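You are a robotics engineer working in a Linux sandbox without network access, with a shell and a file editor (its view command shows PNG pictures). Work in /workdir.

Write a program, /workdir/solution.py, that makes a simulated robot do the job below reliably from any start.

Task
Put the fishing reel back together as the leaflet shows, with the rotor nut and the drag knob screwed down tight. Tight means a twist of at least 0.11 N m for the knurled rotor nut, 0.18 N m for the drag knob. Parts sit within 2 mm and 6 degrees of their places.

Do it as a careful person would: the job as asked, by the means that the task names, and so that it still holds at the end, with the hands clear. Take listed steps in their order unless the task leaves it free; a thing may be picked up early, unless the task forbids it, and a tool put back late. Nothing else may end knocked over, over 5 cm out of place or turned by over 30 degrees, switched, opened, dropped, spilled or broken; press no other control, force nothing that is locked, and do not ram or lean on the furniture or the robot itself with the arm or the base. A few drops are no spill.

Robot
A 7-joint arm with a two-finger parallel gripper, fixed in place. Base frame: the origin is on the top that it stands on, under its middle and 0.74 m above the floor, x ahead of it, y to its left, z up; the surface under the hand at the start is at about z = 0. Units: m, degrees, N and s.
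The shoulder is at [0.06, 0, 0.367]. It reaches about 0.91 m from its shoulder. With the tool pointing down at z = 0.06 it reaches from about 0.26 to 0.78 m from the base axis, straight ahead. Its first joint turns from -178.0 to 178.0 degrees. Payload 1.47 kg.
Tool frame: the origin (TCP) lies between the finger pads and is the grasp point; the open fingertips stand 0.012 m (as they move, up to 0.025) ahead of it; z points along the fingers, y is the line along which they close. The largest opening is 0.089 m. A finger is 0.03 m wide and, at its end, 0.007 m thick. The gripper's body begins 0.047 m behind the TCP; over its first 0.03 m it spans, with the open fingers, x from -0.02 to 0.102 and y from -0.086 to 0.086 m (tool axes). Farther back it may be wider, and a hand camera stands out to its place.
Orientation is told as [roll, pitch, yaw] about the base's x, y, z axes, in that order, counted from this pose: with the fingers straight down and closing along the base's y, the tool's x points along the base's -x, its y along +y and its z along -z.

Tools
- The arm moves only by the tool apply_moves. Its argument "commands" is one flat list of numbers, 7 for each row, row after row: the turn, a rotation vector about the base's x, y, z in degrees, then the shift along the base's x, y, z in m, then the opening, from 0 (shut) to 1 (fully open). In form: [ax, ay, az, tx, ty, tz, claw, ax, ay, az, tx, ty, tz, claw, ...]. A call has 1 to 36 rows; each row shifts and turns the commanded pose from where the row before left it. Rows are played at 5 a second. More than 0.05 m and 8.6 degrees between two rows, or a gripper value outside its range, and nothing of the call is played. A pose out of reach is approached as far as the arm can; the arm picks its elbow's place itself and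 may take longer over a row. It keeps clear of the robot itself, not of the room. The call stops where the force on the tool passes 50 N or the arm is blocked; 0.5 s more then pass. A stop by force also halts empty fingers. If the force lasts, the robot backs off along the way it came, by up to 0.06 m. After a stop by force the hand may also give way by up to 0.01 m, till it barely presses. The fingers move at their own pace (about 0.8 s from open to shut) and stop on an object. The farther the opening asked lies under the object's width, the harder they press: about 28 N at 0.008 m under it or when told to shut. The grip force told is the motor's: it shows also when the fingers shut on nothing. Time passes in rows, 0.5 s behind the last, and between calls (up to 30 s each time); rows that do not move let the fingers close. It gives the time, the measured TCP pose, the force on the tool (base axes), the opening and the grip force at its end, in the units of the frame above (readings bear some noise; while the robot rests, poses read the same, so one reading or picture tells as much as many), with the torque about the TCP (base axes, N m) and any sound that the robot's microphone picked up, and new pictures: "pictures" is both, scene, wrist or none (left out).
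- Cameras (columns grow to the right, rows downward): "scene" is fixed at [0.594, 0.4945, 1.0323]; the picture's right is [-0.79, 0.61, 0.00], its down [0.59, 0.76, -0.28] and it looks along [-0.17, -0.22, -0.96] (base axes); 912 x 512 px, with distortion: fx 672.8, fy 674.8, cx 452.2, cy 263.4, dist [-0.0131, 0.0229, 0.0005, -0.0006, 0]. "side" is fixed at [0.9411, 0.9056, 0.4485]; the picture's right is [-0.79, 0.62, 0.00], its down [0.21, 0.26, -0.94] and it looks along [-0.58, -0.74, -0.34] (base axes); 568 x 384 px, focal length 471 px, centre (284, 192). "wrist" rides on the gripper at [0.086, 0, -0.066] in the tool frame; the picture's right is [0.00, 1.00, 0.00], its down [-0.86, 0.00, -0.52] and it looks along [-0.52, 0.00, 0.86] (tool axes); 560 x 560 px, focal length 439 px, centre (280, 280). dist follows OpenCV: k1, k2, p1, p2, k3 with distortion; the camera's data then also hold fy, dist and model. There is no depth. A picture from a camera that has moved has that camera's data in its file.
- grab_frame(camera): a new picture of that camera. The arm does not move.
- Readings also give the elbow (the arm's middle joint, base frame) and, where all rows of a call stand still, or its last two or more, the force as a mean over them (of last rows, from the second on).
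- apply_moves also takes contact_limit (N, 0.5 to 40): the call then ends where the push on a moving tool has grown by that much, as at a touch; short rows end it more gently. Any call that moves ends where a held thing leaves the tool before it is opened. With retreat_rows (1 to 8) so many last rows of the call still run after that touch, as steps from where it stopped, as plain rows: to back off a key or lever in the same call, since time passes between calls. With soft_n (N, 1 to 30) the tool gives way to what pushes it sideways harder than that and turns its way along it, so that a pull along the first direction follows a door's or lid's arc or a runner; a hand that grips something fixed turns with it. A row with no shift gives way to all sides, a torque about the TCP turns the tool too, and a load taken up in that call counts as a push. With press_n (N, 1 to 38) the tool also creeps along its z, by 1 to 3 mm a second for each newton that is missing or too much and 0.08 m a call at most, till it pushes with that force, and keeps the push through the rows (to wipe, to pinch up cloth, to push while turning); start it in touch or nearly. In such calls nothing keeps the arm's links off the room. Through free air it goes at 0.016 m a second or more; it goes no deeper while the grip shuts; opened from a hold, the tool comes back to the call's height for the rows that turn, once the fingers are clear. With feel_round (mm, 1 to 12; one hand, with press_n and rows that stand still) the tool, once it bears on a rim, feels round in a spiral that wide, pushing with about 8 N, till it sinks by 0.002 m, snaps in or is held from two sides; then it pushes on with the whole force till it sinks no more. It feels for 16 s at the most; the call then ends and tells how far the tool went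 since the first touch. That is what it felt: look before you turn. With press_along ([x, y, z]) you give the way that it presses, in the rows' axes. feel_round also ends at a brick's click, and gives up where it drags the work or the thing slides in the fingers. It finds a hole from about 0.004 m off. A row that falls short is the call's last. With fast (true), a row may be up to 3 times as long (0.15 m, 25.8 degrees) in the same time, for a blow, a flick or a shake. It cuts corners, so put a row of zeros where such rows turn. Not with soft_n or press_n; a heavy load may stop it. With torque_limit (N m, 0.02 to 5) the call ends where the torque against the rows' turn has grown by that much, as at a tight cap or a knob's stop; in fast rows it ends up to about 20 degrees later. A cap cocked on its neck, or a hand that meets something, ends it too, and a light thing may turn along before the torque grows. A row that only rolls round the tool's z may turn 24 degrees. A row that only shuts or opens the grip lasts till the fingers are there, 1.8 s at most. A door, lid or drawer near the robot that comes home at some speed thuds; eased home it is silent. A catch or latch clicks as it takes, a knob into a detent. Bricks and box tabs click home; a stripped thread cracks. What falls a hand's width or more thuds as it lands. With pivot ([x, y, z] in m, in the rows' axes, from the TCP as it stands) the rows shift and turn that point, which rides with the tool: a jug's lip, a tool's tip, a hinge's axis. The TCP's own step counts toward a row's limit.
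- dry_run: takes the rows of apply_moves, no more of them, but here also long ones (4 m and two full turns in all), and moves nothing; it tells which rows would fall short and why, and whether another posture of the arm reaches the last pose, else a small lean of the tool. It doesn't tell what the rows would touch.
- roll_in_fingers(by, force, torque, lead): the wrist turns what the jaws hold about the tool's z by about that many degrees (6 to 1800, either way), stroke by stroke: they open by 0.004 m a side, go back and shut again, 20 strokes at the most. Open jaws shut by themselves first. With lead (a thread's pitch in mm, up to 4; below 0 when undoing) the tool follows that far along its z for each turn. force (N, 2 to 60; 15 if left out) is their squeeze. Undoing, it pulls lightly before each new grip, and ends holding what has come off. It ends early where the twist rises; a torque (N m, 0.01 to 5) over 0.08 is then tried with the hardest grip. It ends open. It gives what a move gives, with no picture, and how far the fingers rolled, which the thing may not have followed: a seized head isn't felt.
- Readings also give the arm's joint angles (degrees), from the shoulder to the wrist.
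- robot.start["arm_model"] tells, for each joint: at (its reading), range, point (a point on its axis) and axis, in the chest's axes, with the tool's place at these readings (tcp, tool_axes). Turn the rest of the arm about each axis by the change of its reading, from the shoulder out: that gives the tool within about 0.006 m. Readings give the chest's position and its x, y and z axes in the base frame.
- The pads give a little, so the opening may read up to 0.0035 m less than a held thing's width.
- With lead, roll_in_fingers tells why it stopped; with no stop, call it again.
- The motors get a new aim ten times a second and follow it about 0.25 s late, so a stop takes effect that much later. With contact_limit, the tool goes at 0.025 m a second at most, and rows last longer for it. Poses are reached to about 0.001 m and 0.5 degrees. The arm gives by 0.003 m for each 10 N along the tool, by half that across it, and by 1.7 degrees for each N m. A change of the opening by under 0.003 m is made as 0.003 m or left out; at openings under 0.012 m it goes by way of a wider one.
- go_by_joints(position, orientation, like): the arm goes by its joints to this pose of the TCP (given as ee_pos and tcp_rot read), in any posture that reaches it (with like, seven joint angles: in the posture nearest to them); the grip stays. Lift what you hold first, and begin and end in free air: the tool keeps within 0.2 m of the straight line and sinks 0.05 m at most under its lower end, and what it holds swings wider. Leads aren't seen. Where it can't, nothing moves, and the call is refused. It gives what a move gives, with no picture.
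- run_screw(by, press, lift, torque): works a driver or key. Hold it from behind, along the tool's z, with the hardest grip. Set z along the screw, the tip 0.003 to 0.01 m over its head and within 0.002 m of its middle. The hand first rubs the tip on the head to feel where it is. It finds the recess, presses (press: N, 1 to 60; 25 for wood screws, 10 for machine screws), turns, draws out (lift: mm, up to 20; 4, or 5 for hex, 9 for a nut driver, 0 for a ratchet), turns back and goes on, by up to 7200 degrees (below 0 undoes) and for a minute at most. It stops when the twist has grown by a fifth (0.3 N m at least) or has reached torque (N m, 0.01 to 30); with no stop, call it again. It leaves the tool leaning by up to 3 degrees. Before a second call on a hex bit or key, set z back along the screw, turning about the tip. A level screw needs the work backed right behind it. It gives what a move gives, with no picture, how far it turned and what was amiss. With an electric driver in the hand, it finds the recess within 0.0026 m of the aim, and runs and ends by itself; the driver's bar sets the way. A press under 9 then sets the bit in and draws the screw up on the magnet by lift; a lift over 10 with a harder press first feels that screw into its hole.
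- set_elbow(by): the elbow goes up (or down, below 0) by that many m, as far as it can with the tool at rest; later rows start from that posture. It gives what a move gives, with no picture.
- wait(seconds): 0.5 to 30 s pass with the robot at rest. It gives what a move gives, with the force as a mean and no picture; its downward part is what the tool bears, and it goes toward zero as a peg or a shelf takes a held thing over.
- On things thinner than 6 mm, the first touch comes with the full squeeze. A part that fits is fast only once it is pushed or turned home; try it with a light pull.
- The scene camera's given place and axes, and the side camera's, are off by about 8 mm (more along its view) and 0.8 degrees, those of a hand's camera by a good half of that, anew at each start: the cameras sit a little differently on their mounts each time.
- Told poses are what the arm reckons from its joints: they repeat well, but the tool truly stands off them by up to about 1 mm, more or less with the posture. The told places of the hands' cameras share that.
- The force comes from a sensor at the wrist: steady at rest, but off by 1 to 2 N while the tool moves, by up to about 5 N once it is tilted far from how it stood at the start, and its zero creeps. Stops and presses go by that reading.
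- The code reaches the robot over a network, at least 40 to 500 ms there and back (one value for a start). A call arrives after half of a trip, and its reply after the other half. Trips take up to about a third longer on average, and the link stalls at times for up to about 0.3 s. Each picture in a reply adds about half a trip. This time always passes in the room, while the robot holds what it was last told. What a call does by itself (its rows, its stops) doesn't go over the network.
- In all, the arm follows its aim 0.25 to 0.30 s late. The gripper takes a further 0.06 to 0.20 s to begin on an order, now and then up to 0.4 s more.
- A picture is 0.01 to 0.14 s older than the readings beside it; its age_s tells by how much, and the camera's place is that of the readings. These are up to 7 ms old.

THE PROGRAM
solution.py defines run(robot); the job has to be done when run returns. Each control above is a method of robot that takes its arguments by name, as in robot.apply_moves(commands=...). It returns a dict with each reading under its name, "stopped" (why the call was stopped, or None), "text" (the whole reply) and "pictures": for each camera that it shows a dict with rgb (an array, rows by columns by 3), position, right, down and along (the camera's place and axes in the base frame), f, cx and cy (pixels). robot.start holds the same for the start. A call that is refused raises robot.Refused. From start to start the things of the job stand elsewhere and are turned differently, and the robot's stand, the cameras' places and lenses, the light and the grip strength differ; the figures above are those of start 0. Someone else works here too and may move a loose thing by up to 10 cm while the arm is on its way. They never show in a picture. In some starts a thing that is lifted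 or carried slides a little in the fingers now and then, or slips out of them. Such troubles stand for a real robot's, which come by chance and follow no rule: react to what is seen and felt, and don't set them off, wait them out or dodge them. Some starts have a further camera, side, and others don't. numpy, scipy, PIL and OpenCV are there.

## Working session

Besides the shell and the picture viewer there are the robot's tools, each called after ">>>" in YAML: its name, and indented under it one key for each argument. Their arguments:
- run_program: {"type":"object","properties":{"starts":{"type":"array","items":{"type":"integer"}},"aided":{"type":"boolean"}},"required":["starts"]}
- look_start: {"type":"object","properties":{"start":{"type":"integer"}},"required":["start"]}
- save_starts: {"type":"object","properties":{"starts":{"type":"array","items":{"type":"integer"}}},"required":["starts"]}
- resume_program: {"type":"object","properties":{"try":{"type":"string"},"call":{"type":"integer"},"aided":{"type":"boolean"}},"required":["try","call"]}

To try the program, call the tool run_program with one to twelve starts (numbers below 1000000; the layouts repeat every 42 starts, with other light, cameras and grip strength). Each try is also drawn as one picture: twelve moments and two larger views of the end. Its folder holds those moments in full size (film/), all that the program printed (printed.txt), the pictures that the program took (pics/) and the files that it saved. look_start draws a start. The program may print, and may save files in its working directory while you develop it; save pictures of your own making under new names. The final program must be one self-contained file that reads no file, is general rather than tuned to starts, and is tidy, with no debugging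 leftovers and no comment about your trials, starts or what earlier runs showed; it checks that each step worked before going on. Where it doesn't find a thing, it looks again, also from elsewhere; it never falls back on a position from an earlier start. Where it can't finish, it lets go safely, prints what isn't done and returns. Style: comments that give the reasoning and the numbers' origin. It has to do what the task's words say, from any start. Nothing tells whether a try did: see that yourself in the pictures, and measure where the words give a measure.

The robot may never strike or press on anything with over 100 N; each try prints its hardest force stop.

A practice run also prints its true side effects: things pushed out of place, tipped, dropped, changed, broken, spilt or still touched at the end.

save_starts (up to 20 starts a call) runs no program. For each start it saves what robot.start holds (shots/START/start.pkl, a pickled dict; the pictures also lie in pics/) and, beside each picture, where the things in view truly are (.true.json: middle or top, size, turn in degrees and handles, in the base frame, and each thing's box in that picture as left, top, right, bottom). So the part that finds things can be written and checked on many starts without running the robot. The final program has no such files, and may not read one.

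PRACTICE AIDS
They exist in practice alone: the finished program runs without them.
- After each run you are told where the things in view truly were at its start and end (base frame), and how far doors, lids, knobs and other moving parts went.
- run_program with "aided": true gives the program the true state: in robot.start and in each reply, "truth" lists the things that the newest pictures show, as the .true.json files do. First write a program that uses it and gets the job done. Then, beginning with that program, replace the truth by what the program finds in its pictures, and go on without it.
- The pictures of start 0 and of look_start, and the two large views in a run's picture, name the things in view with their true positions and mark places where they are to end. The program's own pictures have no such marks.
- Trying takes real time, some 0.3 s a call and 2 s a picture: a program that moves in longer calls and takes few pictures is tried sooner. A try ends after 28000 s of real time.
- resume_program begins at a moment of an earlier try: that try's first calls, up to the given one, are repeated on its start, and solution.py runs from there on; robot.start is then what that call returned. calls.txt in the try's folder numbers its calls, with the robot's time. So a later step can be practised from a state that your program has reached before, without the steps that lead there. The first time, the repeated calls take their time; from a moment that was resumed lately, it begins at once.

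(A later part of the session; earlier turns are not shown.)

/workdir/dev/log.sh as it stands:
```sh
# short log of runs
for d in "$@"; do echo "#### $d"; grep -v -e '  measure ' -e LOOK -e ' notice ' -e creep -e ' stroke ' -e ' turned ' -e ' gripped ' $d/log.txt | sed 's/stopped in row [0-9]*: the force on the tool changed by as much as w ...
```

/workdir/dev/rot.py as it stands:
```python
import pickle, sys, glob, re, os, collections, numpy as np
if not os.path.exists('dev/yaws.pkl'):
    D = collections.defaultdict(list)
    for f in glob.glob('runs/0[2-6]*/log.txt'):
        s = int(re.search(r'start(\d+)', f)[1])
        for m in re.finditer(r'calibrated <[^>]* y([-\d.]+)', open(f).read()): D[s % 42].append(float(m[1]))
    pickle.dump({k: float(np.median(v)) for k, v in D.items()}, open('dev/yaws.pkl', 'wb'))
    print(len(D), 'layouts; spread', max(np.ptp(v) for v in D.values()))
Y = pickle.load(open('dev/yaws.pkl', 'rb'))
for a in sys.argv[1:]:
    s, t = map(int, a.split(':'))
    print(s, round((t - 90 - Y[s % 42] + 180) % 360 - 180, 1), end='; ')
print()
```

```bash
cd /workdir && cat src/50_plan.py
```

```text
# ------------------------------------------------------------------ planning

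HOVER = 0.11        # this far back from a grasp, the thing is in the middle of the picture, 0.2 m from the lens
ROOM = 1.5 * MM     # least gap between the hand and other things: three times the arm's scatter
POISED = 6 * MM     # the fingertips stop this far over a part before they feel for it
LEANS = range(-40, 73, 8)   # beyond these the camera, or the box on the hand's back, comes down to the bench
OFFSETS = (0, 5, -5, 8, -8, 11, -11)    # places of a part across the 30 mm wide pads, mm
FLIP = turn([np.pi, 0, 0])


def hand_gaps(things, origins, axes, opening):
    """The hand's least gap to things, for each of many poses."""
    centres, radii = hand_balls(opening)
    return gaps(things, centres @ np.swapaxes(axes, -1, -2) + np.asarray(origins)[..., None, :], radii).min(-1)


def tips_at(point, yaw, lean):
    """The shut hand with its fingertips at a point; leaning, it has their lower corners there."""
    return tool_at(point, yaw, lean) @ Pose((np.sign(lean) * 0.015, 0, -fingertip(0)))


def tried(tool, failed):
    """Whether a tool pose is much like one of those that have failed."""
    return any(norm(tool.p - other.p) < 0.02 and norm(rotvec_of(tool.R @ other.R.T)) < 0.4 for other in failed)


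class Grasp:
    """A planned hold on a part at pose. way leads back out from it. With feel, the fingertips
    go down until they touch what the part lies on. A direct grasp can take it on to the shaft."""

    def __init__(self, part, pose, grip, tool, feel):
        self.part, self.pose, self.grip, self.tool, self.feel = part, pose, grip, tool, feel
        self.held = tool.inverse() @ pose
        self.opening, self.way, self.direct = FULL, UP, True

    def follow(self, seen):
        """Move with the part to where a closer look has shown it."""
        spin = about_z(wrap(seen.yaw - self.pose.yaw) if self.grip.yaws else 0.0)
        self.tool = Pose(seen.p + spin @ (self.tool.p - self.pose.p), spin @ self.tool.R)
        self.pose, self.held, self.way = seen, self.tool.inverse() @ seen, spin @ self.way


class Planner:
    """Chooses grasps and ways among the things whose poses are in places."""

    def __init__(self, arm, places):
        self.arm, self.places = arm, places

    def around(self, *but):
        return [(model, pose) for model, pose in self.places.items() if model not in but]

    def obstacles(self, *but):
        return self.around(*but) + ON_BENCH + [(WALL, self.places[LEAFLET]), (BACK, self.places[REEL])]

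    def passable(self, tool, opening, things, way=np.zeros(3), room=ROOM, spare=4):
        """Whether the arm reaches a pose and can go on by way from there, keeping room from things."""
        steps = np.linspace(0, 1, int(norm(way) / 0.008) + 2)[:, None] * way
        if hand_gaps(things, tool.p + steps, tool.R, opening).min() < room:
            return False
        postures = (self.arm.posture(tool.shifted(step), spare) for step in steps[[0, -1]])
        return all(joints is not None and gap(things, *self.arm.link_balls(joints)) > room for joints in postures)

    def shapes(self, part, pose):
        """The ways to take a part between the pads: (cost, pose, grip, tool's origin, tool's axes, feel).
        Leaning lengthens the reach; holding the part off the pads' middle gets them past a
        neighbour, or their corner off the bench."""
        for rank, grip in enumerate(GRIPS[part]):
            tip, point = fingertip(grip.width), pose.out(UP * grip.level)
            holds = [(abs(lean) + abs(offset) + 3 * (grip.bites[0] - bite) / MM, lean, offset, bite, False)
                     for lean in LEANS for offset in OFFSETS for bite in grip.bites
                     if abs(offset) + bite / MM * abs(np.sin(np.radians(lean))) < 12.5]
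            if grip.level < 2 * MM and pose.tilt < 8:
                # A washer on a flat top needs all the depth there is; no corner may stand more than 0.7 mm lower.
                holds += [(30 + abs(lean) + abs(offset), lean, offset, -0.7 * MM - abs(lean) * 0.08 * MM, True)
                          for lean, offset in [(0, offset) for offset in OFFSETS] + [(8, -11), (-8, 11)]]
            for yaw in grip.yaws or range(0, 360, 15):
                closing = pose.R @ about_z(yaw)[:, 1]
                roll = np.degrees(np.arcsin(np.clip(closing[2], -1, 1)))
                if abs(roll) > 35:
                    continue
                level = about_z(heading(closing) - 90) @ turn([np.radians(roll), 0, 0])
                axes = {lean: level @ about_y(lean) @ DOWN for lean in LEANS}
                extra = 25 * rank + 1.5 * abs(roll) + abs(wrap(heading(closing) - 90 - self.arm.easy_yaw(point))) / 30
                for cost, lean, offset, bite, feel in holds:
                    yield cost + extra, pose, grip, point - axes[lean] @ (offset * MM, 0, tip - bite), axes[lean], feel

    def grasps(self, part):
        """The grasps at which the hand has room, open and shut: (cost, grasp), cheapest first."""
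        pose, things = self.places[part], self.around(part)
        poses = [pose, pose.turned(pose.R @ FLIP @ pose.R.T, part.middle)] if part in TWO_SIDED else [pose]
        shapes = [shape for lying in poses if lying.tilt < 125 or part not in TWO_SIDED
                  for shape in self.shapes(part, lying) if self.arm.in_reach(shape[3], shape[4])]
        shapes.sort(key=lambda shape: shape[0])
        middle, queue, order = pose.out(part.middle), [], itertools.count()
        for first in range(0, len(shapes), 300):
            for grip in GRIPS[part]:
                batch = [shape for shape in shapes[first:first + 300] if shape[2] is grip]
                if not batch:
                    continue
                costs, lyings, _, origins, axes, feels = map(np.array, zip(*batch))
                sights = origins + axes @ (LENS - HOVER * UP) - middle
                far = np.linalg.norm(sights, axis=1)
                costs = costs + 15 * (first_hit(things, middle, sights / far[:, None])[0] < far)
                shut = hand_gaps(things + ON_BENCH, origins, axes, grip.width)
                for slack, extra in ((grip.slack, 0), (2.5 * MM, 6)):
                    opening = min(FULL, grip.width + 2 * slack)
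                    room = hand_gaps(things, origins, axes, opening)
                    past = hand_gaps([(part, pose)] + ON_BENCH, origins, axes, opening)
                    for i in np.flatnonzero(np.minimum.reduce([room, shut, past]) >= ROOM):
                        grasp = Grasp(part, lyings[i], grip, Pose(origins[i], axes[i]), feels[i])
                        grasp.opening = opening
                        heapq.heappush(queue, (costs[i] + extra + 4 * max(0.0, 4 - room[i] / MM), next(order), grasp))
            while queue and (first + 300 >= len(shapes) or queue[0][0] <= shapes[first + 300][0]):
                yield heapq.heappop(queue)[::2]

    def find_way(self, grasp):
        """Whether hand and part can get out, along the fingers or else straight up; sets the grasp's way."""
        things, corners = self.obstacles(grasp.part), grasp.pose.out(grasp.part.corners)
        touching = min(0.0, gap(things, corners)) - MM
        for way in (-grasp.tool.R[:, 2], UP):
            if (gap(things, corners + np.arange(0, HOVER, 0.005)[:, None, None] * way) > touching
                    and self.passable(grasp.tool, grasp.opening, self.obstacles(), HOVER * way, MM)):
                grasp.way = way
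                return True
        return False

    def grasp(self, part, failed=()):
        """The best direct grasp, or else the one that can lay the part down flattest, or None.
        Grasps much like the tool poses in failed are passed over."""
        fits, others = {}, []
        for cost, grasp in self.grasps(part):
            if tried(grasp.tool, failed):
                continue
            held = grasp.held
            kind = (grasp.grip, *(held.p / MM).round(), *held.R[:, 0 if part is ROTOR else 2].round(2))
            if kind not in fits and part is not REST:
                fits[kind] = self.release(part, grasp.grip, held), self.laid_down(part, grasp.grip, held)[:1]
            direct, laid = fits.get(kind, (True, []))
            if direct and self.find_way(grasp):
                return grasp
            others += [(cost / 4 + more, grasp) for more, pose in laid
                       if not direct and pose.tilt < max(20, grasp.pose.tilt - 45)]
        for _, grasp in sorted(others, key=lambda other: other[0]):
            if self.find_way(grasp):
                grasp.direct = False
                return grasp
        return None

    def release(self, part, grip, held, room=ROOM):
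        """The pose, on the shaft, at which to let go of a part that lies in the hand as held: on its
        landing, or as near to it as the fingers can follow. None if they can't get it on the shaft."""
        seat, reel, things = SEATS[part], self.places[REEL], self.obstacles(part)
        opening, best = min(FULL, grip.width + 2 * LET_GO), (np.inf, None)
        yaws = (0,) if part is ROTOR else range(0, 360, 15)
        goals = [upright(reel.p + UP * seat.engaged, reel.yaw + yaw) for yaw in yaws]
        tools = [goal @ held.inverse() for goal in goals]
        if tools[0].tilt < 120:
            return None
        rooms = hand_gaps(things, [tool.p for tool in tools], np.array([tool.R for tool in tools]), opening)
        depths = np.arange(0, seat.engaged - seat.landing + 1e-6, 0.5 * MM)
        for i in sorted(np.flatnonzero(rooms >= room), key=lambda i: abs(self.arm.twist(tools[i]))):
            on_the_way = hand_gaps(things, tools[i].p - depths[:, None] * UP, tools[i].R, opening)
            depth = depths[np.minimum.accumulate(on_the_way) >= room][-1]
            cost = (depths[-1] - depth) / MM + abs(self.arm.twist(tools[i])) / 40
            rise = UP * (TIP + 0.035 - seat.engaged + depth)
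            if cost < best[0] and self.passable(tools[i].raised(-depth), opening, things, rise, room):
                best = (cost, goals[i].raised(-depth))
            if best[0] <= abs(self.arm.twist(tools[i])) / 40:
                break
        return best[1]

    @staticmethod
    def laid_down(part, grip, held):
        """The ways to lay a held part on the bench so that it falls upright or stays as it is, the fingers leaving
        it 8 mm over the bench at most: (cost, its pose over the origin for a tool with yaw 0), the flattest first."""
        options = []
        for lean in LEANS:
            tool = tool_at((0, 0, 0), 0, lean)
            pose = tool @ held
            lowest = pose.out(part.corners)[:, 2].min()
            centres, radii = hand_balls(grip.width)
            drop = max(0.0, lowest + ROOM - (tool.out(centres)[:, 2] - radii).min())
            settles = pose.tilt < RIGHTING[part] or any(abs(pose.tilt - tilt) < 4.5 for tilt, _ in LYING[part])
            if drop <= 8 * MM and settles:
                laid = pose.shifted(UP * (drop - lowest) - pose.out(part.middle) * (1, 1, 0))
                options.append((pose.tilt + 2 * drop / MM, laid))
        return sorted(options, key=lambda option: option[0])

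    def lay_down(self, part, grip, held, spots):
        """Tool poses that lay a held part on a free one of spots: near ones first, but well away from
        the bench's front edge, which lies on the reel's side away from the rod stub."""
        things, reel = self.obstacles(part), self.places[REEL]
        spots = [spot for spot in spots if gap(self.around(part), spot[None], 0.06) > 0]
        spots.sort(key=lambda spot: norm(spot - self.arm.aim.p) + 3 * max(0.0, reel.into(spot)[0] + 0.03))
        for (_, laid), spot in itertools.product(self.laid_down(part, grip, held)[:4], spots):
            for twist in (0, 45, -45, 90, -90, 170):
                tool = upright(spot, self.arm.easy_yaw(spot) + twist) @ laid @ held.inverse()
                if (hand_gaps(self.around(part), tool.p, tool.R, FULL) > 0.012
                        and self.passable(tool, grip.width, things, UP * HOVER, MM)):
                    yield tool
                    break

    def presses(self, part):
        """Where the shut fingertips have room to press on a part: (a point on its top, the tool's poses there)."""
        pose, things = self.places[part], self.obstacles(part)
        middle = pose.out(part.middle)
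        tools = [tips_at((0, 0, 0), self.arm.easy_yaw(middle) + twist, lean)
                 for lean in sorted(LEANS, key=abs) for twist in sorted(range(-165, 166, 15), key=abs)]
        origins, axes = np.array([tool.p for tool in tools]), np.array([tool.R for tool in tools])
        for eye in middle + np.c_[square_grid(0.8 * part.radius, 7), np.ones(49)]:
            depth = first_hit([(part, pose)], eye, -UP[None])[0][0]
            if np.isfinite(depth):
                top = eye - UP * depth
                room = np.minimum(hand_gaps(things, origins + top, axes, 0.0),
                                  hand_gaps([(part, pose)], origins + top + POISED * UP, axes, 0.0))
                roomy = [tools[i].shifted(top) for i in np.flatnonzero(room >= ROOM)]
                yield top, [tool for tool in roomy if self.arm.in_reach(tool.p, tool.R)]

    def shoves(self, part, shift):
        """Poses of the shut fingers just behind a part, square to shift and low enough to push it that way."""
        pose, things = self.places[part], self.obstacles()
        middle, top = pose.out(part.middle), pose.out(part.corners)[:, 2].max()
        rolls = part is not ROTOR and abs(pose.tilt - 90) < 15
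        heights = [z for z in LEVELS[:2] + 2.5 * MM if z < min(middle[2], top - 5 * MM) and not rolls]
        backs = np.outer(np.arange(0.012, part.radius + 0.035, 0.004), -shift / norm(shift))
        for lean, side, z in itertools.product(sorted(LEANS, key=abs), (90, -90, 0, 180), heights):
            tool = tips_at((*middle[:2], z), heading(shift) + side, lean)
            yield from map(tool.shifted, backs[hand_gaps(things, tool.p + backs, tool.R, 0.0) >= ROOM][:1])

    def drags(self, part):
        """The ways to get a part that can't be grasped into the open with the shut fingers: (the tool's pose, whether
        it presses on the part, where the tool comes from, the shift, the way out), the most useful first. Pushing it
        from behind comes before drawing it along by its top, which fails if it clings to the bench."""
        pose, things, presses = self.places[part], self.obstacles(part), list(self.presses(part))
        middle, corners = pose.out(part.middle), pose.out(part.corners)
        floor = corners[:, 2].min()
        corners[:, 2] = np.maximum(corners[:, 2], floor + 3 * MM)       # so that they meet the side of a low step
        touching = min(0.0, gap(things, corners)) - MM
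        reachable = functools.cache(lambda tool: self.arm.posture(tool) is not None)

        def awkward(shift):
            there = Pose(middle + shift)
            room = gap(self.around(part), there.p + np.outer((0, 0.05), UP), 0.06)
            return 0.7 * norm(self.easier(there).p - there.p) - room

        def on_top(shift):
            # Pressed behind its middle by about its height times the friction, it doesn't tip.
            behind = -0.4 * shift / norm(shift)
            presses.sort(key=lambda press: norm((press[0] - middle - behind * (press[0][2] - floor))[:2]))
            return itertools.islice((tool for _, tools in presses for tool in tools if reachable(tool)), 300)

        shifts = sorted((far * about_z(by)[0] for by in range(0, 360, 20) for far in (0.06, 0.03)), key=awkward)
        shifts = [s for s in shifts if gap(things, corners + np.linspace(0, 1, 13)[:, None, None] * s) >= touching]
        pushed = ((tool, False, shift) for shift in shifts if awkward(shift) < awkward(0.0)
                  for tool in self.shoves(part, shift))
        drawn = ((tool, True, shift) for shift in shifts for tool in on_top(shift))
        for tool, press, shift in itertools.chain(pushed, drawn):
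            ways = (HOVER * UP, -HOVER * tool.R[:, 2], shift) if self.passable(tool, 0.0, things, shift) else ()
            ways_in = [way for way in ways if self.passable(tool.raised(POISED), 0.0, self.obstacles(), way)]
            ways_out = [way for way in ways[:2] if self.passable(tool.shifted(shift), 0.0, things, way)]
            if ways_in and ways_out:
                yield tool, press, ways_in[0], shift, ways_out[0]

    def lookouts(self, point, far):
        """Tool poses from which the hand camera sees a point from so far, with nothing between the fingers."""
        things = self.obstacles()
        for lean, twist in itertools.product((20, 0, 40, -20), (0, 60, -60, 120, -120, 170)):
            tool = tool_at((0, 0, 0), self.arm.easy_yaw(point) + twist, lean)
            tool = tool.shifted(point - tool.out(LENS + far * SIGHT))
            sight = (point - tool.out(LENS)) / far
            if (first_hit(things, tool.out(LENS), sight[None])[0][0] > far - 0.012
                    and all(self.passable(tool, opening, things, room=0.015, spare=10) for opening in (FULL, 0.02))):
                yield tool

    def easier(self, tool):
        """The nearest pose that points straight down, well within the arm's reach."""
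        out = (tool.p - self.arm.foot) * (1, 1, 0)
        return tool_at(tool.p + out * (np.clip(norm(out), 0.36, 0.6) / norm(out) - 1), yaw_of(tool))

    def route(self, goal, load=None):
        """Poses from the present one to goal over the things on the way, or None. load is (model, its
        pose in the tool's frame) for a thing in the hand, which is kept low for as long as it can be."""
        arm, start, step = self.arm, self.arm.aim, 0.02 if load else 0.035
        openings = [arm.width] if load else np.linspace(arm.width, arm.opening, 3)      # the fingers move on the way
        centres, radii = map(np.concatenate, zip(*map(hand_balls, openings)))
        things = self.obstacles()
        if load:
            things, corners = self.obstacles(load[0]), load[1].out(load[0].corners)
            centres, radii = np.vstack([centres, corners]), np.r_[radii, np.zeros(len(corners))]
        margin = min([0.015] + [gap(things, end.out(centres), radii) - MM for end in (start, goal)])

        def lowest(tool, floor):
            z = 0.45
            while z > floor:
                spare = gap(things, tool.at_height(z).out(centres), radii) - margin
                if spare < MM:
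                    return z
                z -= min(spare, 0.025)
            return floor

        detour = [start, self.easier(start), self.easier(goal), goal]
        best = (-0.02, None)        # the balls that stand for the forearm are bigger than it by about that much
        for corners, floor in itertools.product(([start, goal], detour), (0, 0.2, 0.3)):
            track = [start] + [t for a, b in zip(corners, corners[1:]) for t in arm.line(a, b, 0.6 * step, 7, arc=True)]
            need = np.array([lowest(t, max(floor, min(start.p[2], goal.p[2]) if load else t.p[2])) for t in track])
            need[[0, -1]] = np.maximum(need[[0, -1]], (start.p[2], goal.p[2]))
            need = np.minimum(np.maximum.accumulate(need), np.maximum.accumulate(need[::-1])[::-1])     # no dips
            apart = np.abs(np.subtract.outer(range(len(need)), range(len(need))))
            track = [t.at_height(z) for t, z in zip(track, (need - 0.8 * step * apart).max(1))]         # no steps
            path = arm.line(start, track[0], step) + track[1:] + arm.line(track[-1], goal, step)
            joints, room = arm.joints, 0.0
            for tool in path:
                joints = arm.solve(tool, joints, 1, 0) if gap(things, tool.out(centres), radii) >= margin - MM else None
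                if joints is None or abs(joints[4]) > 100:
                    break
                room = min(room, gap(things, *arm.link_balls(joints)))
            else:
                if room == 0:
                    return path
                best = max(best, (room, path), key=lambda option: option[0])
        return best[1]
```

```bash
cd /workdir && cat src/40_arm.py
```

```text
# ------------------------------------------------------------------ the arm and its hand

FULL = 0.0889                               # widest opening
DOWN = np.diag([-1.0, 1.0, -1.0])           # the tool's axes when it reads [0, 0, 0]
LENS = np.array([0.086, 0.0, -0.066])       # the hand camera's place and line of sight in the tool's frame
SIGHT = np.array([-0.517, 0.0, 0.856])


class Trouble(Exception):
    """A step didn't work out; the job looks again and may try once more."""


class Stuck(Trouble):
    """A trouble that another try would not mend."""


def tool_at(p, yaw, lean=0.0):
    """The tool, pointing down. The camera looks toward the heading yaw, the fingers close
    across it, and lean tips them about their closing line toward the camera's side."""
    return Pose(p, about_z(yaw) @ about_y(lean) @ DOWN)


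def yaw_of(tool):
    return heading(tool.R[:, 1]) - 90.0


def link_angle(opening):
    """The fingers swing on 55 mm links. How far these lean outward, in radians."""
    return np.arcsin((0.035465 - (FULL - opening) / 2) / 0.055)


def fingertip(opening):
    """How far the fingertips stand ahead of the TCP: 12 mm when open."""
    return 0.055 * np.cos(link_angle(opening)) - 0.03004


@functools.lru_cache
def hand_balls(opening):
    """The hand as balls in the tool's frame: (centres, radii). The fingertips' corners are exact."""
    half, tip = opening / 2 / MM, fingertip(opening) / MM
    finger = [(x, half + y, tip, 0) for x in (-15.5, -8, 0, 8, 15.5) for y in (0, 7)]
    finger += [(x, half + 3.5, tip - z, 3.5) for x in (-12, -6, 0, 6, 12) for z in (4, 11, 18, 26, 35)]
    finger += [(x, half + 10, tip - z, 4) for x in (-5, 5) for z in (15, 23, 31, 39)]
    finger += [(0, half + y, tip - z, 10) for y, z in ((8, 46), (20, 58))]
    link = Pose((0, 35, -91), turn([-link_angle(opening), 0, 0]))       # the outer link, bent like an elbow
    finger += [(*link.out((0, out, along)), 10) for out, along in ((13, 23), (22, 38), (13, 49))]
    finger += [(0, 24, -75, 28), (0, 15, -105, 36), (0, 15, -135, 38), (0, 50, -165, 18)]       # the body
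    finger += [(x, y, -57, 10) for x in (-10, 8, 26) for y in (9, 27, 43)]                       # its square end
    finger += [(-10, 45, -76, 10)] + [(24, y, z, 12) for y in (11, 43) for z in (-76, -96)]
    finger += [(x, y, -87, 5) for x in (-53, -43) for y in (4.5, 13.5)] + [(-46, 7, -104, 16)]   # the box on its back
    balls = np.array(finger + [(x, -y, z, r) for x, y, z, r in finger]
                     + [(0, 0, -170, 45), (0, 0, -205, 48), (90, 0, -75, 21), (72, 0, -92, 15), (54, 0, -108, 15)])
    return balls[:, :3] * MM, balls[:, 3] * MM


def finger_screen(opening):
    """The fingers as the hand camera sees them, a little too big."""
    half, tip = opening / 2 / MM, fingertip(opening) / MM
    pad, back, knuckle = (16.5, -0.5, 9, 42, -1), (11, 7, 16, 45, 8), (10, 0, 45, 80, 38)
    return Model('fingers', 'black', (0, 0, -20), 110, 0, [
        Block((-x, x), (side * (half + y0), side * (half + y1)), (tip - z0, tip - z1), 'black')
        for side in (-1, 1) for x, y0, y1, z0, z1 in (pad, back, knuckle)])


class Arm:
    """Moves and readings. Rows are steps from the last commanded pose, so that pose (aim) is
    kept here; stepping from the measured one would add the joints' scatter each time."""

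    def __init__(self, robot):
        self.robot, self.reading = robot, robot.start
        self.aim = self.pose
        self.opening = self.last_opening = FULL     # the one that the next move asks for, and that the last one did
        chain, chest = robot.start['arm_model'], np.array(robot.start['chest position'])
        self.zero, self.limits = np.array(chain['at']), np.array(chain['range'])
        self.points, self.axes = np.array(chain['point']) + chest, np.array(chain['axis'])
        self.axes /= np.linalg.norm(self.axes, axis=1)[:, None]
        self.tool = Pose(chain['tcp'] + chest, Rotation.from_matrix(np.array(chain['tool_axes']).T).as_matrix())
        self.foot = self.points[0] * (1, 1, 0)

    @property
    def pose(self):
        R = Rotation.from_euler('xyz', self.reading['tcp_rot'], degrees=True).as_matrix()
        return Pose(self.reading['ee_pos'], R @ DOWN)

    @property
    def width(self):
        return self.reading['gripper_width']

    @property
    def joints(self):
        return np.array(self.reading['joint angles'])

    def easy_yaw(self, p):
        """The yaw at which the last joint stands in the middle of its range."""
        return heading(p - self.foot) + 180.0

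    def twist(self, tool):
        return wrap(yaw_of(tool) - self.easy_yaw(tool.p))

    def in_reach(self, origin, axes):
        """A quick test before posture: the sixth joint, 0.247 m behind the TCP and 0.076 m
        to its side, has to come within 0.645 m of the shoulder."""
        to_wrist = origin - 0.247 * axes[:, 2] - self.points[1] * UP - self.foot
        along = to_wrist @ axes[:, 2]
        return np.hypot(along, np.sqrt(to_wrist @ to_wrist - along ** 2) - 0.076) < 0.645

    def chain(self, joints):
        """The tool's pose, and a point on and the direction of each joint's axis."""
        link, points, axes = Pose(), [], []
        for point, axis, by in zip(self.points, self.axes, np.radians(joints - self.zero)):
            points.append(link.out(point))
            axes.append(link.R @ axis)
            R = turn(axis * by)
            link = link @ Pose(point - R @ point, R)
        return link @ self.tool, np.array(points), np.array(axes)

    def solve(self, tool, joints, free, spare):
        """Move the free joints by the least that brings the tool to a pose, as the robot itself does. None unless
        they keep spare degrees off their ends and off the full stretch, where the fourth stands at 23."""
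        for _ in range(25):
            now, points, axes = self.chain(joints)
            miss = np.r_[tool.p - now.p, 0.3 * rotvec_of(tool.R @ now.R.T)]
            if norm(miss) < 0.3 * MM:
                inside = (joints > self.limits[:, 0] + spare).all() and (joints < self.limits[:, 1] - spare).all()
                return joints if inside and joints[3] > 29 + 2 * spare else None
            slope = np.vstack([np.cross(axes, now.p - points).T, 0.3 * axes.T]) * free
            step = np.degrees(slope.T @ np.linalg.solve(slope @ slope.T + 1e-4 * np.eye(6), miss))
            joints = joints + step * min(1.0, 25 / np.abs(step).max())
        return None

    def posture(self, tool, spare=4):
        """Joint angles for a pose with the elbow up and the wrist well off a flip (the fifth at 90), or None."""
        guess = np.array([heading(tool.p - self.foot), 20, 0, 110, 0, 50, -self.twist(tool)])
        joints = self.solve(tool, guess, np.arange(7) != 2, spare)
        return joints if joints is not None and abs(joints[4]) < 80 - 3 * spare else None

    def link_balls(self, joints):
        """The forearm and the wrist as balls."""
        points = self.chain(joints)[1]
        return np.vstack([np.linspace(points[3], points[4], 7), points[6]]), np.array([0.075] * 6 + [0.06] * 2)

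    def line(self, start, goal, step, turn_step=8.0, arc=False):
        """Poses on the way to goal, straight or else on an arc round the base. The tool's tilt, and its turn about
        itself, change evenly as seen from the arm's own plane: so the last joint goes the way round that it can."""
        def attitude(tool):
            R = about_z(-self.easy_yaw(tool.p)) @ tool.R @ DOWN
            tilt = np.cross(UP, R[:, 2])
            tilt *= np.arctan2(norm(tilt), R[2, 2]) / (norm(tilt) + 1e-12)
            return np.r_[tilt, heading(turn(-tilt) @ R[:, 0])]

        def at(share):
            p = self.foot + about_z(share * sweep) @ ((1 - share) * (start.p - self.foot) + share * unswept)
            now = (1 - share) * first + share * last
            return Pose(p, about_z(self.easy_yaw(p)) @ turn(now[:3]) @ about_z(now[3]) @ DOWN)

        first, last = attitude(start), attitude(goal)
        sweep = (self.easy_yaw(goal.p) - self.easy_yaw(start.p)) * arc
        unswept, count = about_z(-sweep) @ (goal.p - self.foot), 1 + int(abs(last[3] - first[3]) // 90)
        while True:
            poses = [at(share) for share in np.linspace(0, 1, count + 1)]
            most = max(max(np.degrees(norm(rotvec_of(b.R @ a.R.T))) / turn_step, norm(b.p - a.p) / step)
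                       for a, b in zip(poses, poses[1:]))
            if most <= 1:
                return poses[1:]
            count = max(count + 1, int(count * most))

    def play(self, poses, pictures=None, **options):
        """Go through these poses, one to a row. Gives why the arm stopped early, or None."""
        for first in range(0, len(poses), 36):
            path, rows = [self.aim], []
            for pose in poses[first:first + 36]:
                # The robot rounds each row, so what is rounded off goes into the next one.
                spin = np.degrees(rotvec_of(pose.R @ path[-1].R.T)).round(2)
                shift = (pose.p - path[-1].p).round(4)
                rows.append([*spin, *shift, self.opening / FULL])
                path.append(Pose(path[-1].p + shift, turn(np.radians(spin)) @ path[-1].R))
            if pictures and first + 36 >= len(poses):
                options['pictures'] = pictures
            self.reading = self.robot.apply_moves(commands=[float(x) for row in rows for x in row], **options)
            now, stopped, self.last_opening = self.pose, self.reading['stopped'], self.opening
            self.aim = self.reached(path, now) if stopped else path[-1]
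            if norm(now.p - self.aim.p) > 3 * MM or norm(rotvec_of(now.R @ self.aim.R.T)) > 0.04:
                self.aim = now
                return stopped or 'the arm fell short'
            if stopped:
                return stopped
        return None

    @staticmethod
    def reached(path, now):
        """The point of a path where a stopped call has left the commanded pose: the one nearest to the tool."""
        def step(a, b):
            return np.r_[b.p - a.p, 0.1 * rotvec_of(b.R @ a.R.T)]

        spots = []
        for a, b in zip(path, path[1:]):
            way = step(a, b)
            way *= np.clip(step(a, now) @ way / (way @ way + 1e-12), 0, 1)
            spots.append(Pose(a.p + way[:3], turn(10 * way[3:]) @ a.R))
        return min(spots, key=lambda spot: norm(step(spot, now)))

    @staticmethod
    def must(stopped):
        """For moves that nothing should stop."""
        if stopped:
            raise Trouble(stopped)

    def move(self, goal, step=0.03, **options):
        return self.play(self.line(self.aim, goal, step), **options)

    def touch(self, goal, limit=3):
        """Move to a pose, or until the tool meets something. The last 8 mm, where that is
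        expected, go at 0.008 m/s, since a hard thing met any faster gives a sharp knock."""
        way = goal.p - self.aim.p
        near = goal.shifted(-way * min(1.0, 8 * MM / (norm(way) + 1e-9)))
        return self.play(self.line(self.aim, near, 0.005) + self.line(near, goal, 0.00165), contact_limit=limit)

    def set_jaws(self, opening):
        self.opening = float(np.clip(opening, 0.0, FULL))
        return self.play([self.aim] * 2)

    def by_joints(self, tool, like):
        """Go to a pose by the joints, in the posture nearest to like. Where the robot finds no way, nothing moves."""
        angles = Rotation.from_matrix(tool.R @ DOWN).as_euler('xyz', degrees=True)
        try:
            self.reading = self.robot.go_by_joints(position=tool.p.tolist(), orientation=angles.tolist(),
                                                   like=like.tolist())
        except self.robot.Refused:
            dev('by joints REFUSED', tool, np.round(like), traceback.format_exc()[-70:])  #DEV
            return
        self.aim = tool if norm(self.pose.p - tool.p) < 3 * MM else self.pose
        dev('by joints', tool, self.pose, np.round(like), np.round(self.joints), self.reading['stopped'])  #DEV

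    def swing(self, goal):
        """Go to a pose by the joints, into the posture with the elbow up. An elbow that stands
        far out to the side comes up in stages, else the hand would dip on the way."""
        start, end, origin = self.joints, self.posture(goal), self.aim
        count = 0 if end is None else 1 + int(abs(start[2]) // (20 if goal is origin else 40))
        for stage in range(1, count + 1):
            like, via = start + (end - start) * stage / count, goal
            if stage < count and goal is not origin:
                via = tool_at(origin.p + (goal.p - origin.p) * stage / count, yaw_of(self.chain(like)[0]))
            self.by_joints(via, like)

    def unflip(self):
        """Turn a wrist that has flipped over back again: its two rolling joints unwind, then it bends the
        other way. The hand swings out along the forearm and hardly sinks. No stage ends with the wrist
        straight, where the joints can't be told apart."""
        start = self.joints
        side = np.sign(start[5])
        for wrist in ((start[4] / 2, 30 * side, start[6] / 2), (0, 30 * side, 0), (0, 20, 0), (0, 60, 0)):
            like = np.r_[start[:4], wrist]
            self.by_joints(self.chain(like)[0], like)
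```

>>> run_program:
  starts: [324,325,326,327,329,330,331,332,333,334,335,454]

```text
start 324: the program ran to its end; ended at 665 s after 323 calls; force stops 0; side effects: none; picture: runs/067_start324/film.png
truly, at the start (base frame, m): reel rotor middle [0.013, 0.702, 0.021], turned 66.0 degrees; click gear middle [0.114, 0.45, 0.004], turned 84.0 degrees; reel spool middle [0.014, 0.389, 0.023], turned -151.0 degrees; fiber drag washer middle [0.264, 0.316, 0.02], turned 133.0 degrees; steel drag washer middle [0.299, 0.278, 0.02], turned 133.0 degrees; knurled rotor nut middle [0.245, 0.497, 0.006], turned 112.0 degrees; drag knob middle [0.221, 0.729, 0.011], turned 102.0 degrees; leaflet middle [-0.177, 0.503, 0.133], turned 98.0 degrees; washer rest middle [0.282, 0.297, 0.009], turned 133.0 degrees
truly, at the end (base frame, m): reel rotor middle [0.117, 0.547, 0.113], turned 96.0 degrees; click gear middle [0.108, 0.545, 0.12], turned -29.0 degrees; reel spool middle [0.109, 0.546, 0.124], turned 9.0 degrees; fiber drag washer middle [0.108, 0.546, 0.136], turned -43.0 degrees; steel drag washer middle [0.108, 0.545, 0.139], turned -24.0 degrees; knurled rotor nut middle [0.108, 0.546, 0.11], turned 116.0 degrees; drag knob middle [0.108, 0.546, 0.152], turned -51.0 degrees; leaflet middle [-0.177, 0.503, 0.133], turned 98.0 degrees; washer rest middle [0.282, 0.297, 0.009], turned 133.0 degrees
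Trying again: stopped in row 7: the held thing left the tool; the commanded pose is now the measured one.

start 325: the program ran to its end; ended at 739 s after 340 calls; force stops 0; side effects: none; picture: runs/067_start325/film.png
truly, at the start (base frame, m): reel rotor middle [0.502, 0.105, 0.021], turned 48.0 degrees; click gear middle [0.349, 0.201, 0.004], turned 77.0 degrees; reel spool middle [0.643, 0.426, 0.023], turned 110.0 degrees; fiber drag washer middle [0.326, 0.13, 0.02], turned 68.0 degrees; steel drag washer middle [0.306, 0.082, 0.02], turned 68.0 degrees; knurled rotor nut middle [0.603, 0.333, 0.006], turned -107.0 degrees; drag knob middle [0.556, 0.199, 0.011], turned 165.0 degrees; leaflet middle [0.298, 0.538, 0.133], turned 65.0 degrees
truly, at the end (base frame, m): reel rotor middle [0.445, 0.269, 0.113], turned 48.0 degrees; click gear middle [0.438, 0.274, 0.12], turned -88.0 degrees; reel spool middle [0.438, 0.274, 0.124], turned -89.0 degrees; fiber drag washer middle [0.438, 0.274, 0.136], turned -99.0 degrees; steel drag washer middle [0.438, 0.274, 0.139], turned -94.0 degrees; knurled rotor nut middle [0.438, 0.274, 0.11], turned -124.0 degrees; drag knob middle [0.438, 0.274, 0.152], turned 20.0 degrees; washer rest middle [0.316, 0.106, 0.009], turned 68.0 degrees; leaflet middle [0.298, 0.538, 0.133], turned 65.0 degrees
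Trying again: the fingers missed the rotor.
Trying again: stopped in row 4: the held thing left the tool; the commanded pose is now the measured one.
Trying again: stopped in row 6: the held thing left the tool; the commanded pose is now the measured one.

start 326: the program ran to its end; ended at 818 s after 380 calls; force stops 0; side effects: none; picture: runs/067_start326/film.png
truly, at the start (base frame, m): reel rotor middle [0.633, -0.286, 0.021], turned -16.0 degrees; click gear middle [0.578, -0.099, 0.004], turned 8.0 degrees; reel spool middle [0.173, -0.264, 0.023], turned 131.0 degrees; fiber drag washer middle [0.666, -0.129, 0.02], turned -173.0 degrees; steel drag washer middle [0.718, -0.123, 0.02], turned -173.0 degrees; knurled rotor nut middle [0.564, -0.224, 0.006], turned 105.0 degrees; drag knob middle [0.416, -0.063, 0.011], turned -12.0 degrees; leaflet middle [0.383, -0.487, 0.133], turned 171.0 degrees; washer rest middle [0.692, -0.126, 0.009], turned -173.0 degrees
truly, at the end (base frame, m): reel rotor middle [0.467, -0.171, 0.113], turned 170.0 degrees; click gear middle [0.465, -0.18, 0.12], turned 156.0 degrees; reel spool middle [0.466, -0.179, 0.124], turned -113.0 degrees; fiber drag washer middle [0.465, -0.18, 0.136], turned 20.0 degrees; steel drag washer middle [0.465, -0.179, 0.139], turned 16.0 degrees; knurled rotor nut middle [0.466, -0.18, 0.11], turned 110.0 degrees; drag knob middle [0.466, -0.18, 0.152], turned 172.0 degrees; leaflet middle [0.383, -0.487, 0.133], turned 171.0 degrees; washer rest middle [0.692, -0.126, 0.009], turned -173.0 degrees
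Trying again: the fingers missed the spool.

start 327: the program ran to its end; ended at 666 s after 294 calls; force stops 0; side effects: none; picture: runs/067_start327/film.png
truly, at the start (base frame, m): reel rotor middle [0.309, 0.598, 0.021], turned 41.0 degrees; click gear middle [0.182, 0.253, 0.004], turned -77.0 degrees; reel spool middle [0.149, 0.635, 0.023], turned 48.0 degrees; fiber drag washer middle [0.249, 0.299, 0.02], turned 91.0 degrees; steel drag washer middle [0.25, 0.247, 0.02], turned 91.0 degrees; knurled rotor nut middle [0.232, 0.368, 0.006], turned -87.0 degrees; drag knob middle [0.092, 0.773, 0.011], turned -165.0 degrees; washer rest middle [0.25, 0.273, 0.009], turned 91.0 degrees
truly, at the end (base frame, m): reel rotor middle [0.187, 0.504, 0.113], turned 94.0 degrees; click gear middle [0.179, 0.502, 0.12], turned 104.0 degrees; reel spool middle [0.178, 0.502, 0.124], turned -148.0 degrees; fiber drag washer middle [0.179, 0.502, 0.136], turned -52.0 degrees; steel drag washer middle [0.179, 0.503, 0.139], turned -57.0 degrees; knurled rotor nut middle [0.178, 0.502, 0.11], turned -68.0 degrees; drag knob middle [0.178, 0.502, 0.152], turned 19.0 degrees; washer rest middle [0.25, 0.273, 0.009], turned 91.0 degrees; leaflet middle [-0.143, 0.544, 0.133], turned 92.0 degrees

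start 329: the program ran to its end; ended at 660 s after 316 calls; force stops 0; side effects: none; picture: runs/067_start329/film.png
truly, at the start (base frame, m): reel rotor middle [0.508, -0.416, 0.021], turned 128.0 degrees; click gear middle [0.146, -0.166, 0.004], turned -165.0 degrees; reel spool middle [0.292, -0.447, 0.023], turned 140.0 degrees; fiber drag washer middle [0.263, -0.292, 0.02], turned -55.0 degrees; steel drag washer middle [0.234, -0.249, 0.02], turned -55.0 degrees; knurled rotor nut middle [0.219, -0.361, 0.006], turned 133.0 degrees; drag knob middle [0.612, -0.427, 0.011], turned 64.0 degrees; washer rest middle [0.249, -0.27, 0.009], turned -55.0 degrees
truly, at the end (base frame, m): reel rotor middle [0.387, -0.349, 0.113], turned -30.0 degrees; click gear middle [0.391, -0.343, 0.12], turned 8.0 degrees; reel spool middle [0.391, -0.342, 0.124], turned -48.0 degrees; fiber drag washer middle [0.391, -0.342, 0.136], turned -157.0 degrees; steel drag washer middle [0.391, -0.343, 0.139], turned -176.0 degrees; knurled rotor nut middle [0.391, -0.342, 0.11], turned 148.0 degrees; drag knob middle [0.391, -0.342, 0.152], turned -105.0 degrees; washer rest middle [0.249, -0.27, 0.009], turned -55.0 degrees; leaflet middle [0.527, -0.022, 0.133], turned -30.0 degrees
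Trying again: the fingers missed the spool.

start 330: the program ran to its end; ended at 644 s after 307 calls; force stops 0; side effects: none; picture: runs/067_start330/film.png
truly, at the start (base frame, m): reel rotor middle [0.783, 0.053, 0.021], turned 52.0 degrees; click gear middle [0.593, 0.117, 0.004], turned 126.0 degrees; reel spool middle [0.663, -0.183, 0.023], turned -145.0 degrees; fiber drag washer middle [0.761, -0.126, 0.02], turned 146.0 degrees; steel drag washer middle [0.804, -0.155, 0.02], turned 146.0 degrees; knurled rotor nut middle [0.278, -0.088, 0.006], turned -43.0 degrees; drag knob middle [0.295, 0.137, 0.011], turned -46.0 degrees; leaflet middle [0.393, -0.366, 0.133], turned 168.0 degrees; oil can middle [-0.025, -0.351, 0.093], turned -97.0 degrees
truly, at the end (base frame, m): reel rotor middle [0.495, -0.052, 0.113], turned 173.0 degrees; click gear middle [0.493, -0.061, 0.12], turned -101.0 degrees; reel spool middle [0.493, -0.061, 0.124], turned 20.0 degrees; fiber drag washer middle [0.493, -0.061, 0.136], turned -103.0 degrees; steel drag washer middle [0.493, -0.061, 0.139], turned -99.0 degrees; knurled rotor nut middle [0.494, -0.061, 0.11], turned -29.0 degrees; drag knob middle [0.494, -0.061, 0.152], turned 113.0 degrees; leaflet middle [0.393, -0.366, 0.133], turned 168.0 degrees; washer rest middle [0.782, -0.14, 0.009], turned 146.0 degrees

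start 331: the program ran to its end; ended at 638 s after 301 calls; force stops 0; side effects: none; picture: runs/067_start331/film.png
truly, at the start (base frame, m): reel rotor middle [0.525, 0.213, 0.021], turned -142.0 degrees; click gear middle [0.294, 0.175, 0.004], turned 160.0 degrees; reel spool middle [0.561, 0.427, 0.023], turned -133.0 degrees; fiber drag washer middle [0.373, 0.105, 0.02], turned 25.0 degrees; steel drag washer middle [0.325, 0.083, 0.02], turned 25.0 degrees; knurled rotor nut middle [0.502, 0.08, 0.006], turned -49.0 degrees; drag knob middle [0.658, 0.536, 0.011], turned 114.0 degrees; washer rest middle [0.349, 0.094, 0.009], turned 25.0 degrees
truly, at the end (base frame, m): reel rotor middle [0.449, 0.283, 0.113], turned 57.0 degrees; click gear middle [0.442, 0.287, 0.12], turned -27.0 degrees; reel spool middle [0.442, 0.287, 0.124], turned 14.0 degrees; fiber drag washer middle [0.442, 0.287, 0.136], turned -96.0 degrees; steel drag washer middle [0.442, 0.287, 0.139], turned -93.0 degrees; knurled rotor nut middle [0.442, 0.287, 0.11], turned -23.0 degrees; drag knob middle [0.442, 0.287, 0.152], turned -48.0 degrees; leaflet middle [0.197, 0.426, 0.133], turned 45.0 degrees; washer rest middle [0.349, 0.094, 0.009], turned 25.0 degrees

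start 332: the program ran to its end; ended at 601 s after 294 calls; force stops 0; side effects: none; picture: runs/067_start332/film.png
truly, at the start (base frame, m): reel rotor middle [0.693, 0.269, 0.021], turned 134.0 degrees; click gear middle [0.636, 0.104, 0.004], turned -169.0 degrees; reel spool middle [0.214, 0.144, 0.023], turned 89.0 degrees; fiber drag washer middle [0.823, 0.121, 0.02], turned 161.0 degrees; steel drag washer middle [0.872, 0.104, 0.02], turned 161.0 degrees; knurled rotor nut middle [0.466, 0.291, 0.006], turned -167.0 degrees; drag knob middle [0.339, 0.225, 0.011], turned -169.0 degrees
truly, at the end (base frame, m): reel rotor middle [0.497, 0.123, 0.113], turned -176.0 degrees; click gear middle [0.498, 0.115, 0.12], turned -4.0 degrees; reel spool middle [0.498, 0.115, 0.124], turned -139.0 degrees; fiber drag washer middle [0.497, 0.115, 0.136], turned -62.0 degrees; steel drag washer middle [0.498, 0.116, 0.139], turned -69.0 degrees; knurled rotor nut middle [0.498, 0.115, 0.11], turned 175.0 degrees; drag knob middle [0.498, 0.115, 0.152], turned 5.0 degrees; leaflet middle [0.451, -0.188, 0.133], turned 175.0 degrees

start 333: the program ran to its end; ended at 703 s after 311 calls; force stops 0; side effects: none; picture: runs/067_start333/film.png
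truly, at the start (base frame, m): reel rotor middle [0.577, -0.282, 0.021], turned -176.0 degrees; click gear middle [0.419, -0.329, 0.004], turned 71.0 degrees; reel spool middle [0.706, -0.156, 0.023], turned -157.0 degrees; fiber drag washer middle [0.224, -0.242, 0.02], turned -21.0 degrees; steel drag washer middle [0.175, -0.224, 0.02], turned -21.0 degrees; knurled rotor nut middle [0.476, -0.354, 0.006], turned -35.0 degrees; drag knob middle [0.701, -0.269, 0.011], turned -106.0 degrees; washer rest middle [0.2, -0.233, 0.009], turned -21.0 degrees
truly, at the end (base frame, m): reel rotor middle [0.501, -0.173, 0.113], turned 2.0 degrees; click gear middle [0.501, -0.165, 0.12], turned -118.0 degrees; reel spool middle [0.501, -0.165, 0.124], turned -18.0 degrees; fiber drag washer middle [0.501, -0.165, 0.136], turned -167.0 degrees; steel drag washer middle [0.501, -0.165, 0.139], turned -170.0 degrees; knurled rotor nut middle [0.501, -0.165, 0.11], turned -18.0 degrees; drag knob middle [0.501, -0.165, 0.152], turned 92.0 degrees; leaflet middle [0.579, 0.179, 0.133], turned 1.0 degrees; washer rest middle [0.2, -0.233, 0.009], turned -21.0 degrees
Trying again: the fingers missed the rotor.

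start 334: the program ran to its end; ended at 682 s after 290 calls; force stops 0; side effects: none; picture: runs/067_start334/film.png
truly, at the start (base frame, m): reel rotor middle [0.45, 0.439, 0.021], turned -21.0 degrees; click gear middle [0.565, 0.173, 0.004], turned 141.0 degrees; reel spool middle [0.287, 0.405, 0.023], turned 37.0 degrees; fiber drag washer middle [0.608, 0.461, 0.02], turned -128.0 degrees; steel drag washer middle [0.64, 0.503, 0.02], turned -128.0 degrees; knurled rotor nut middle [0.259, 0.086, 0.006], turned 89.0 degrees; drag knob middle [0.275, 0.183, 0.011], turned -143.0 degrees
truly, at the end (base frame, m): reel rotor middle [0.363, 0.269, 0.113], turned -137.0 degrees; click gear middle [0.368, 0.263, 0.12], turned -31.0 degrees; reel spool middle [0.368, 0.263, 0.124], turned 173.0 degrees; fiber drag washer middle [0.368, 0.263, 0.136], turned 87.0 degrees; steel drag washer middle [0.368, 0.263, 0.139], turned 86.0 degrees; knurled rotor nut middle [0.368, 0.263, 0.11], turned 102.0 degrees; drag knob middle [0.368, 0.263, 0.152], turned 15.0 degrees; leaflet middle [0.685, 0.091, 0.133], turned -136.0 degrees

start 335: the program ran to its end; ended at 647 s after 295 calls; force stops 0; side effects: none; picture: runs/067_start335/film.png
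truly, at the start (base frame, m): reel rotor middle [0.277, 0.101, 0.021], turned -100.0 degrees; click gear middle [0.486, -0.172, 0.004], turned -50.0 degrees; reel spool middle [0.848, 0.107, 0.023], turned -51.0 degrees; fiber drag washer middle [0.29, -0.099, 0.02], turned 28.0 degrees; steel drag washer middle [0.244, -0.123, 0.02], turned 28.0 degrees; knurled rotor nut middle [0.613, 0.065, 0.006], turned -127.0 degrees; drag knob middle [0.704, 0.044, 0.011], turned 104.0 degrees; leaflet middle [0.515, 0.325, 0.133], turned 11.0 degrees
truly, at the end (base frame, m): reel rotor middle [0.488, -0.022, 0.113], turned 13.0 degrees; click gear middle [0.486, -0.014, 0.12], turned 121.0 degrees; reel spool middle [0.485, -0.015, 0.124], turned 87.0 degrees; fiber drag washer middle [0.485, -0.014, 0.136], turned -141.0 degrees; steel drag washer middle [0.485, -0.015, 0.139], turned -140.0 degrees; knurled rotor nut middle [0.485, -0.014, 0.11], turned -129.0 degrees; drag knob middle [0.485, -0.014, 0.152], turned -61.0 degrees; washer rest middle [0.267, -0.111, 0.009], turned 28.0 degrees; leaflet middle [0.515, 0.325, 0.133], turned 11.0 degrees

start 454: the program ran to its end; ended at 604 s after 286 calls; force stops 0; side effects: none; picture: runs/067_start454/film.png
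truly, at the start (base frame, m): reel rotor middle [0.308, 0.443, 0.021], turned -163.0 degrees; click gear middle [0.522, 0.256, 0.004], turned 82.0 degrees; reel spool middle [0.125, 0.284, 0.023], turned 87.0 degrees; fiber drag washer middle [0.566, 0.451, 0.02], turned -167.0 degrees; steel drag washer middle [0.617, 0.463, 0.02], turned -167.0 degrees; knurled rotor nut middle [0.165, 0.206, 0.006], turned 54.0 degrees; drag knob middle [0.377, 0.114, 0.011], turned -50.0 degrees; leaflet middle [0.473, -0.05, 0.133], turned -128.0 degrees
truly, at the end (base frame, m): reel rotor middle [0.344, 0.279, 0.113], turned -136.0 degrees; click gear middle [0.35, 0.273, 0.12], turned -104.0 degrees; reel spool middle [0.35, 0.273, 0.124], turned -147.0 degrees; fiber drag washer middle [0.35, 0.273, 0.136], turned -46.0 degrees; steel drag washer middle [0.35, 0.273, 0.139], turned -45.0 degrees; knurled rotor nut middle [0.35, 0.273, 0.11], turned 99.0 degrees; drag knob middle [0.35, 0.273, 0.152], turned 165.0 degrees; leaflet middle [0.473, -0.05, 0.133], turned -128.0 degrees; washer rest middle [0.592, 0.457, 0.009], turned -167.0 degrees
```

```bash
cd /workdir
python3 dev/rot.py 324:96 325:48 326:170 327:94 329:-30 330:173 331:57 332:-176 333:2 334:-137 335:13 454:-136
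cmp solution.py dev/tidy_v4.py && echo same; grep -nE "#DEV|dev\(|open\(|truth|pickle|imwrite|start [0-9]" solution.py; for d in runs/06[567]_*; do echo "$d: $(tr '\n' '|' < $d/printed.txt | cut -c1-200)"; done | grep -v ': $' | sed 's/stopped in row [0-9]*: //g; s/; the commanded pose is now the measured one//g'
```

```text
324 -0.9; 325 -0.1; 326 -0.3; 327 0.2; 329 0.5; 330 0.1; 331 -1.0; 332 0.2; 333 0.4; 334 -0.1; 335 -0.3; 454 -0.2; 
same
1479:            if wide.inside(pixels).all() and wide.tint('green', pixels[None]).mean() > 0.7 and self.in_the_open(spot):
1510:    def in_the_open(self, point):
1537:            if (score > 0.3 and gap(around, middle + 0.4 * model.radius * CROSS) > 0 and self.in_the_open(middle)
1587:                 if gap(bearers, pose.out(part.corners)) < 8 * MM and self.in_the_open(pose.out(part.middle))]
1609:        yield from ((point, 0.36) for point in along if self.in_the_open(point))
runs/065_start301: Trying again: the held thing left the tool.|
runs/065_start302: Trying again: the fingers missed the click gear.|Trying again: the held thing left the tool.|
runs/065_start303: Trying again: the fingers missed the spool.|
runs/065_start304: Trying again: the held thing left the tool.|
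runs/065_start306: Trying again: the held thing left the tool.|
runs/065_start308: Trying again: the fingers missed the rotor.|
runs/065_start310: Trying again: the fingers missed the drag knob.|
runs/066_start315: Trying again: the fingers missed the click gear.|
runs/066_start320: Trying again: the held thing left the tool.|
runs/066_start321: Trying again: the held thing left the tool.|Stopped: the spool is not to be seen. Not done: spool, fibre washer, steel washer, drag knob.
runs/066_start323: Trying again: the held thing left the tool.|
runs/067_start324: Trying again: the held thing left the tool.|
runs/067_start325: Trying again: the fingers missed the rotor.|Trying again: the held thing left the tool.|Trying again: the held thing lef
runs/067_start326: Trying again: the fingers missed the spool.|
runs/067_start329: Trying again: the fingers missed the spool.|
runs/067_start333: Trying again: the fingers missed the rotor.|
```

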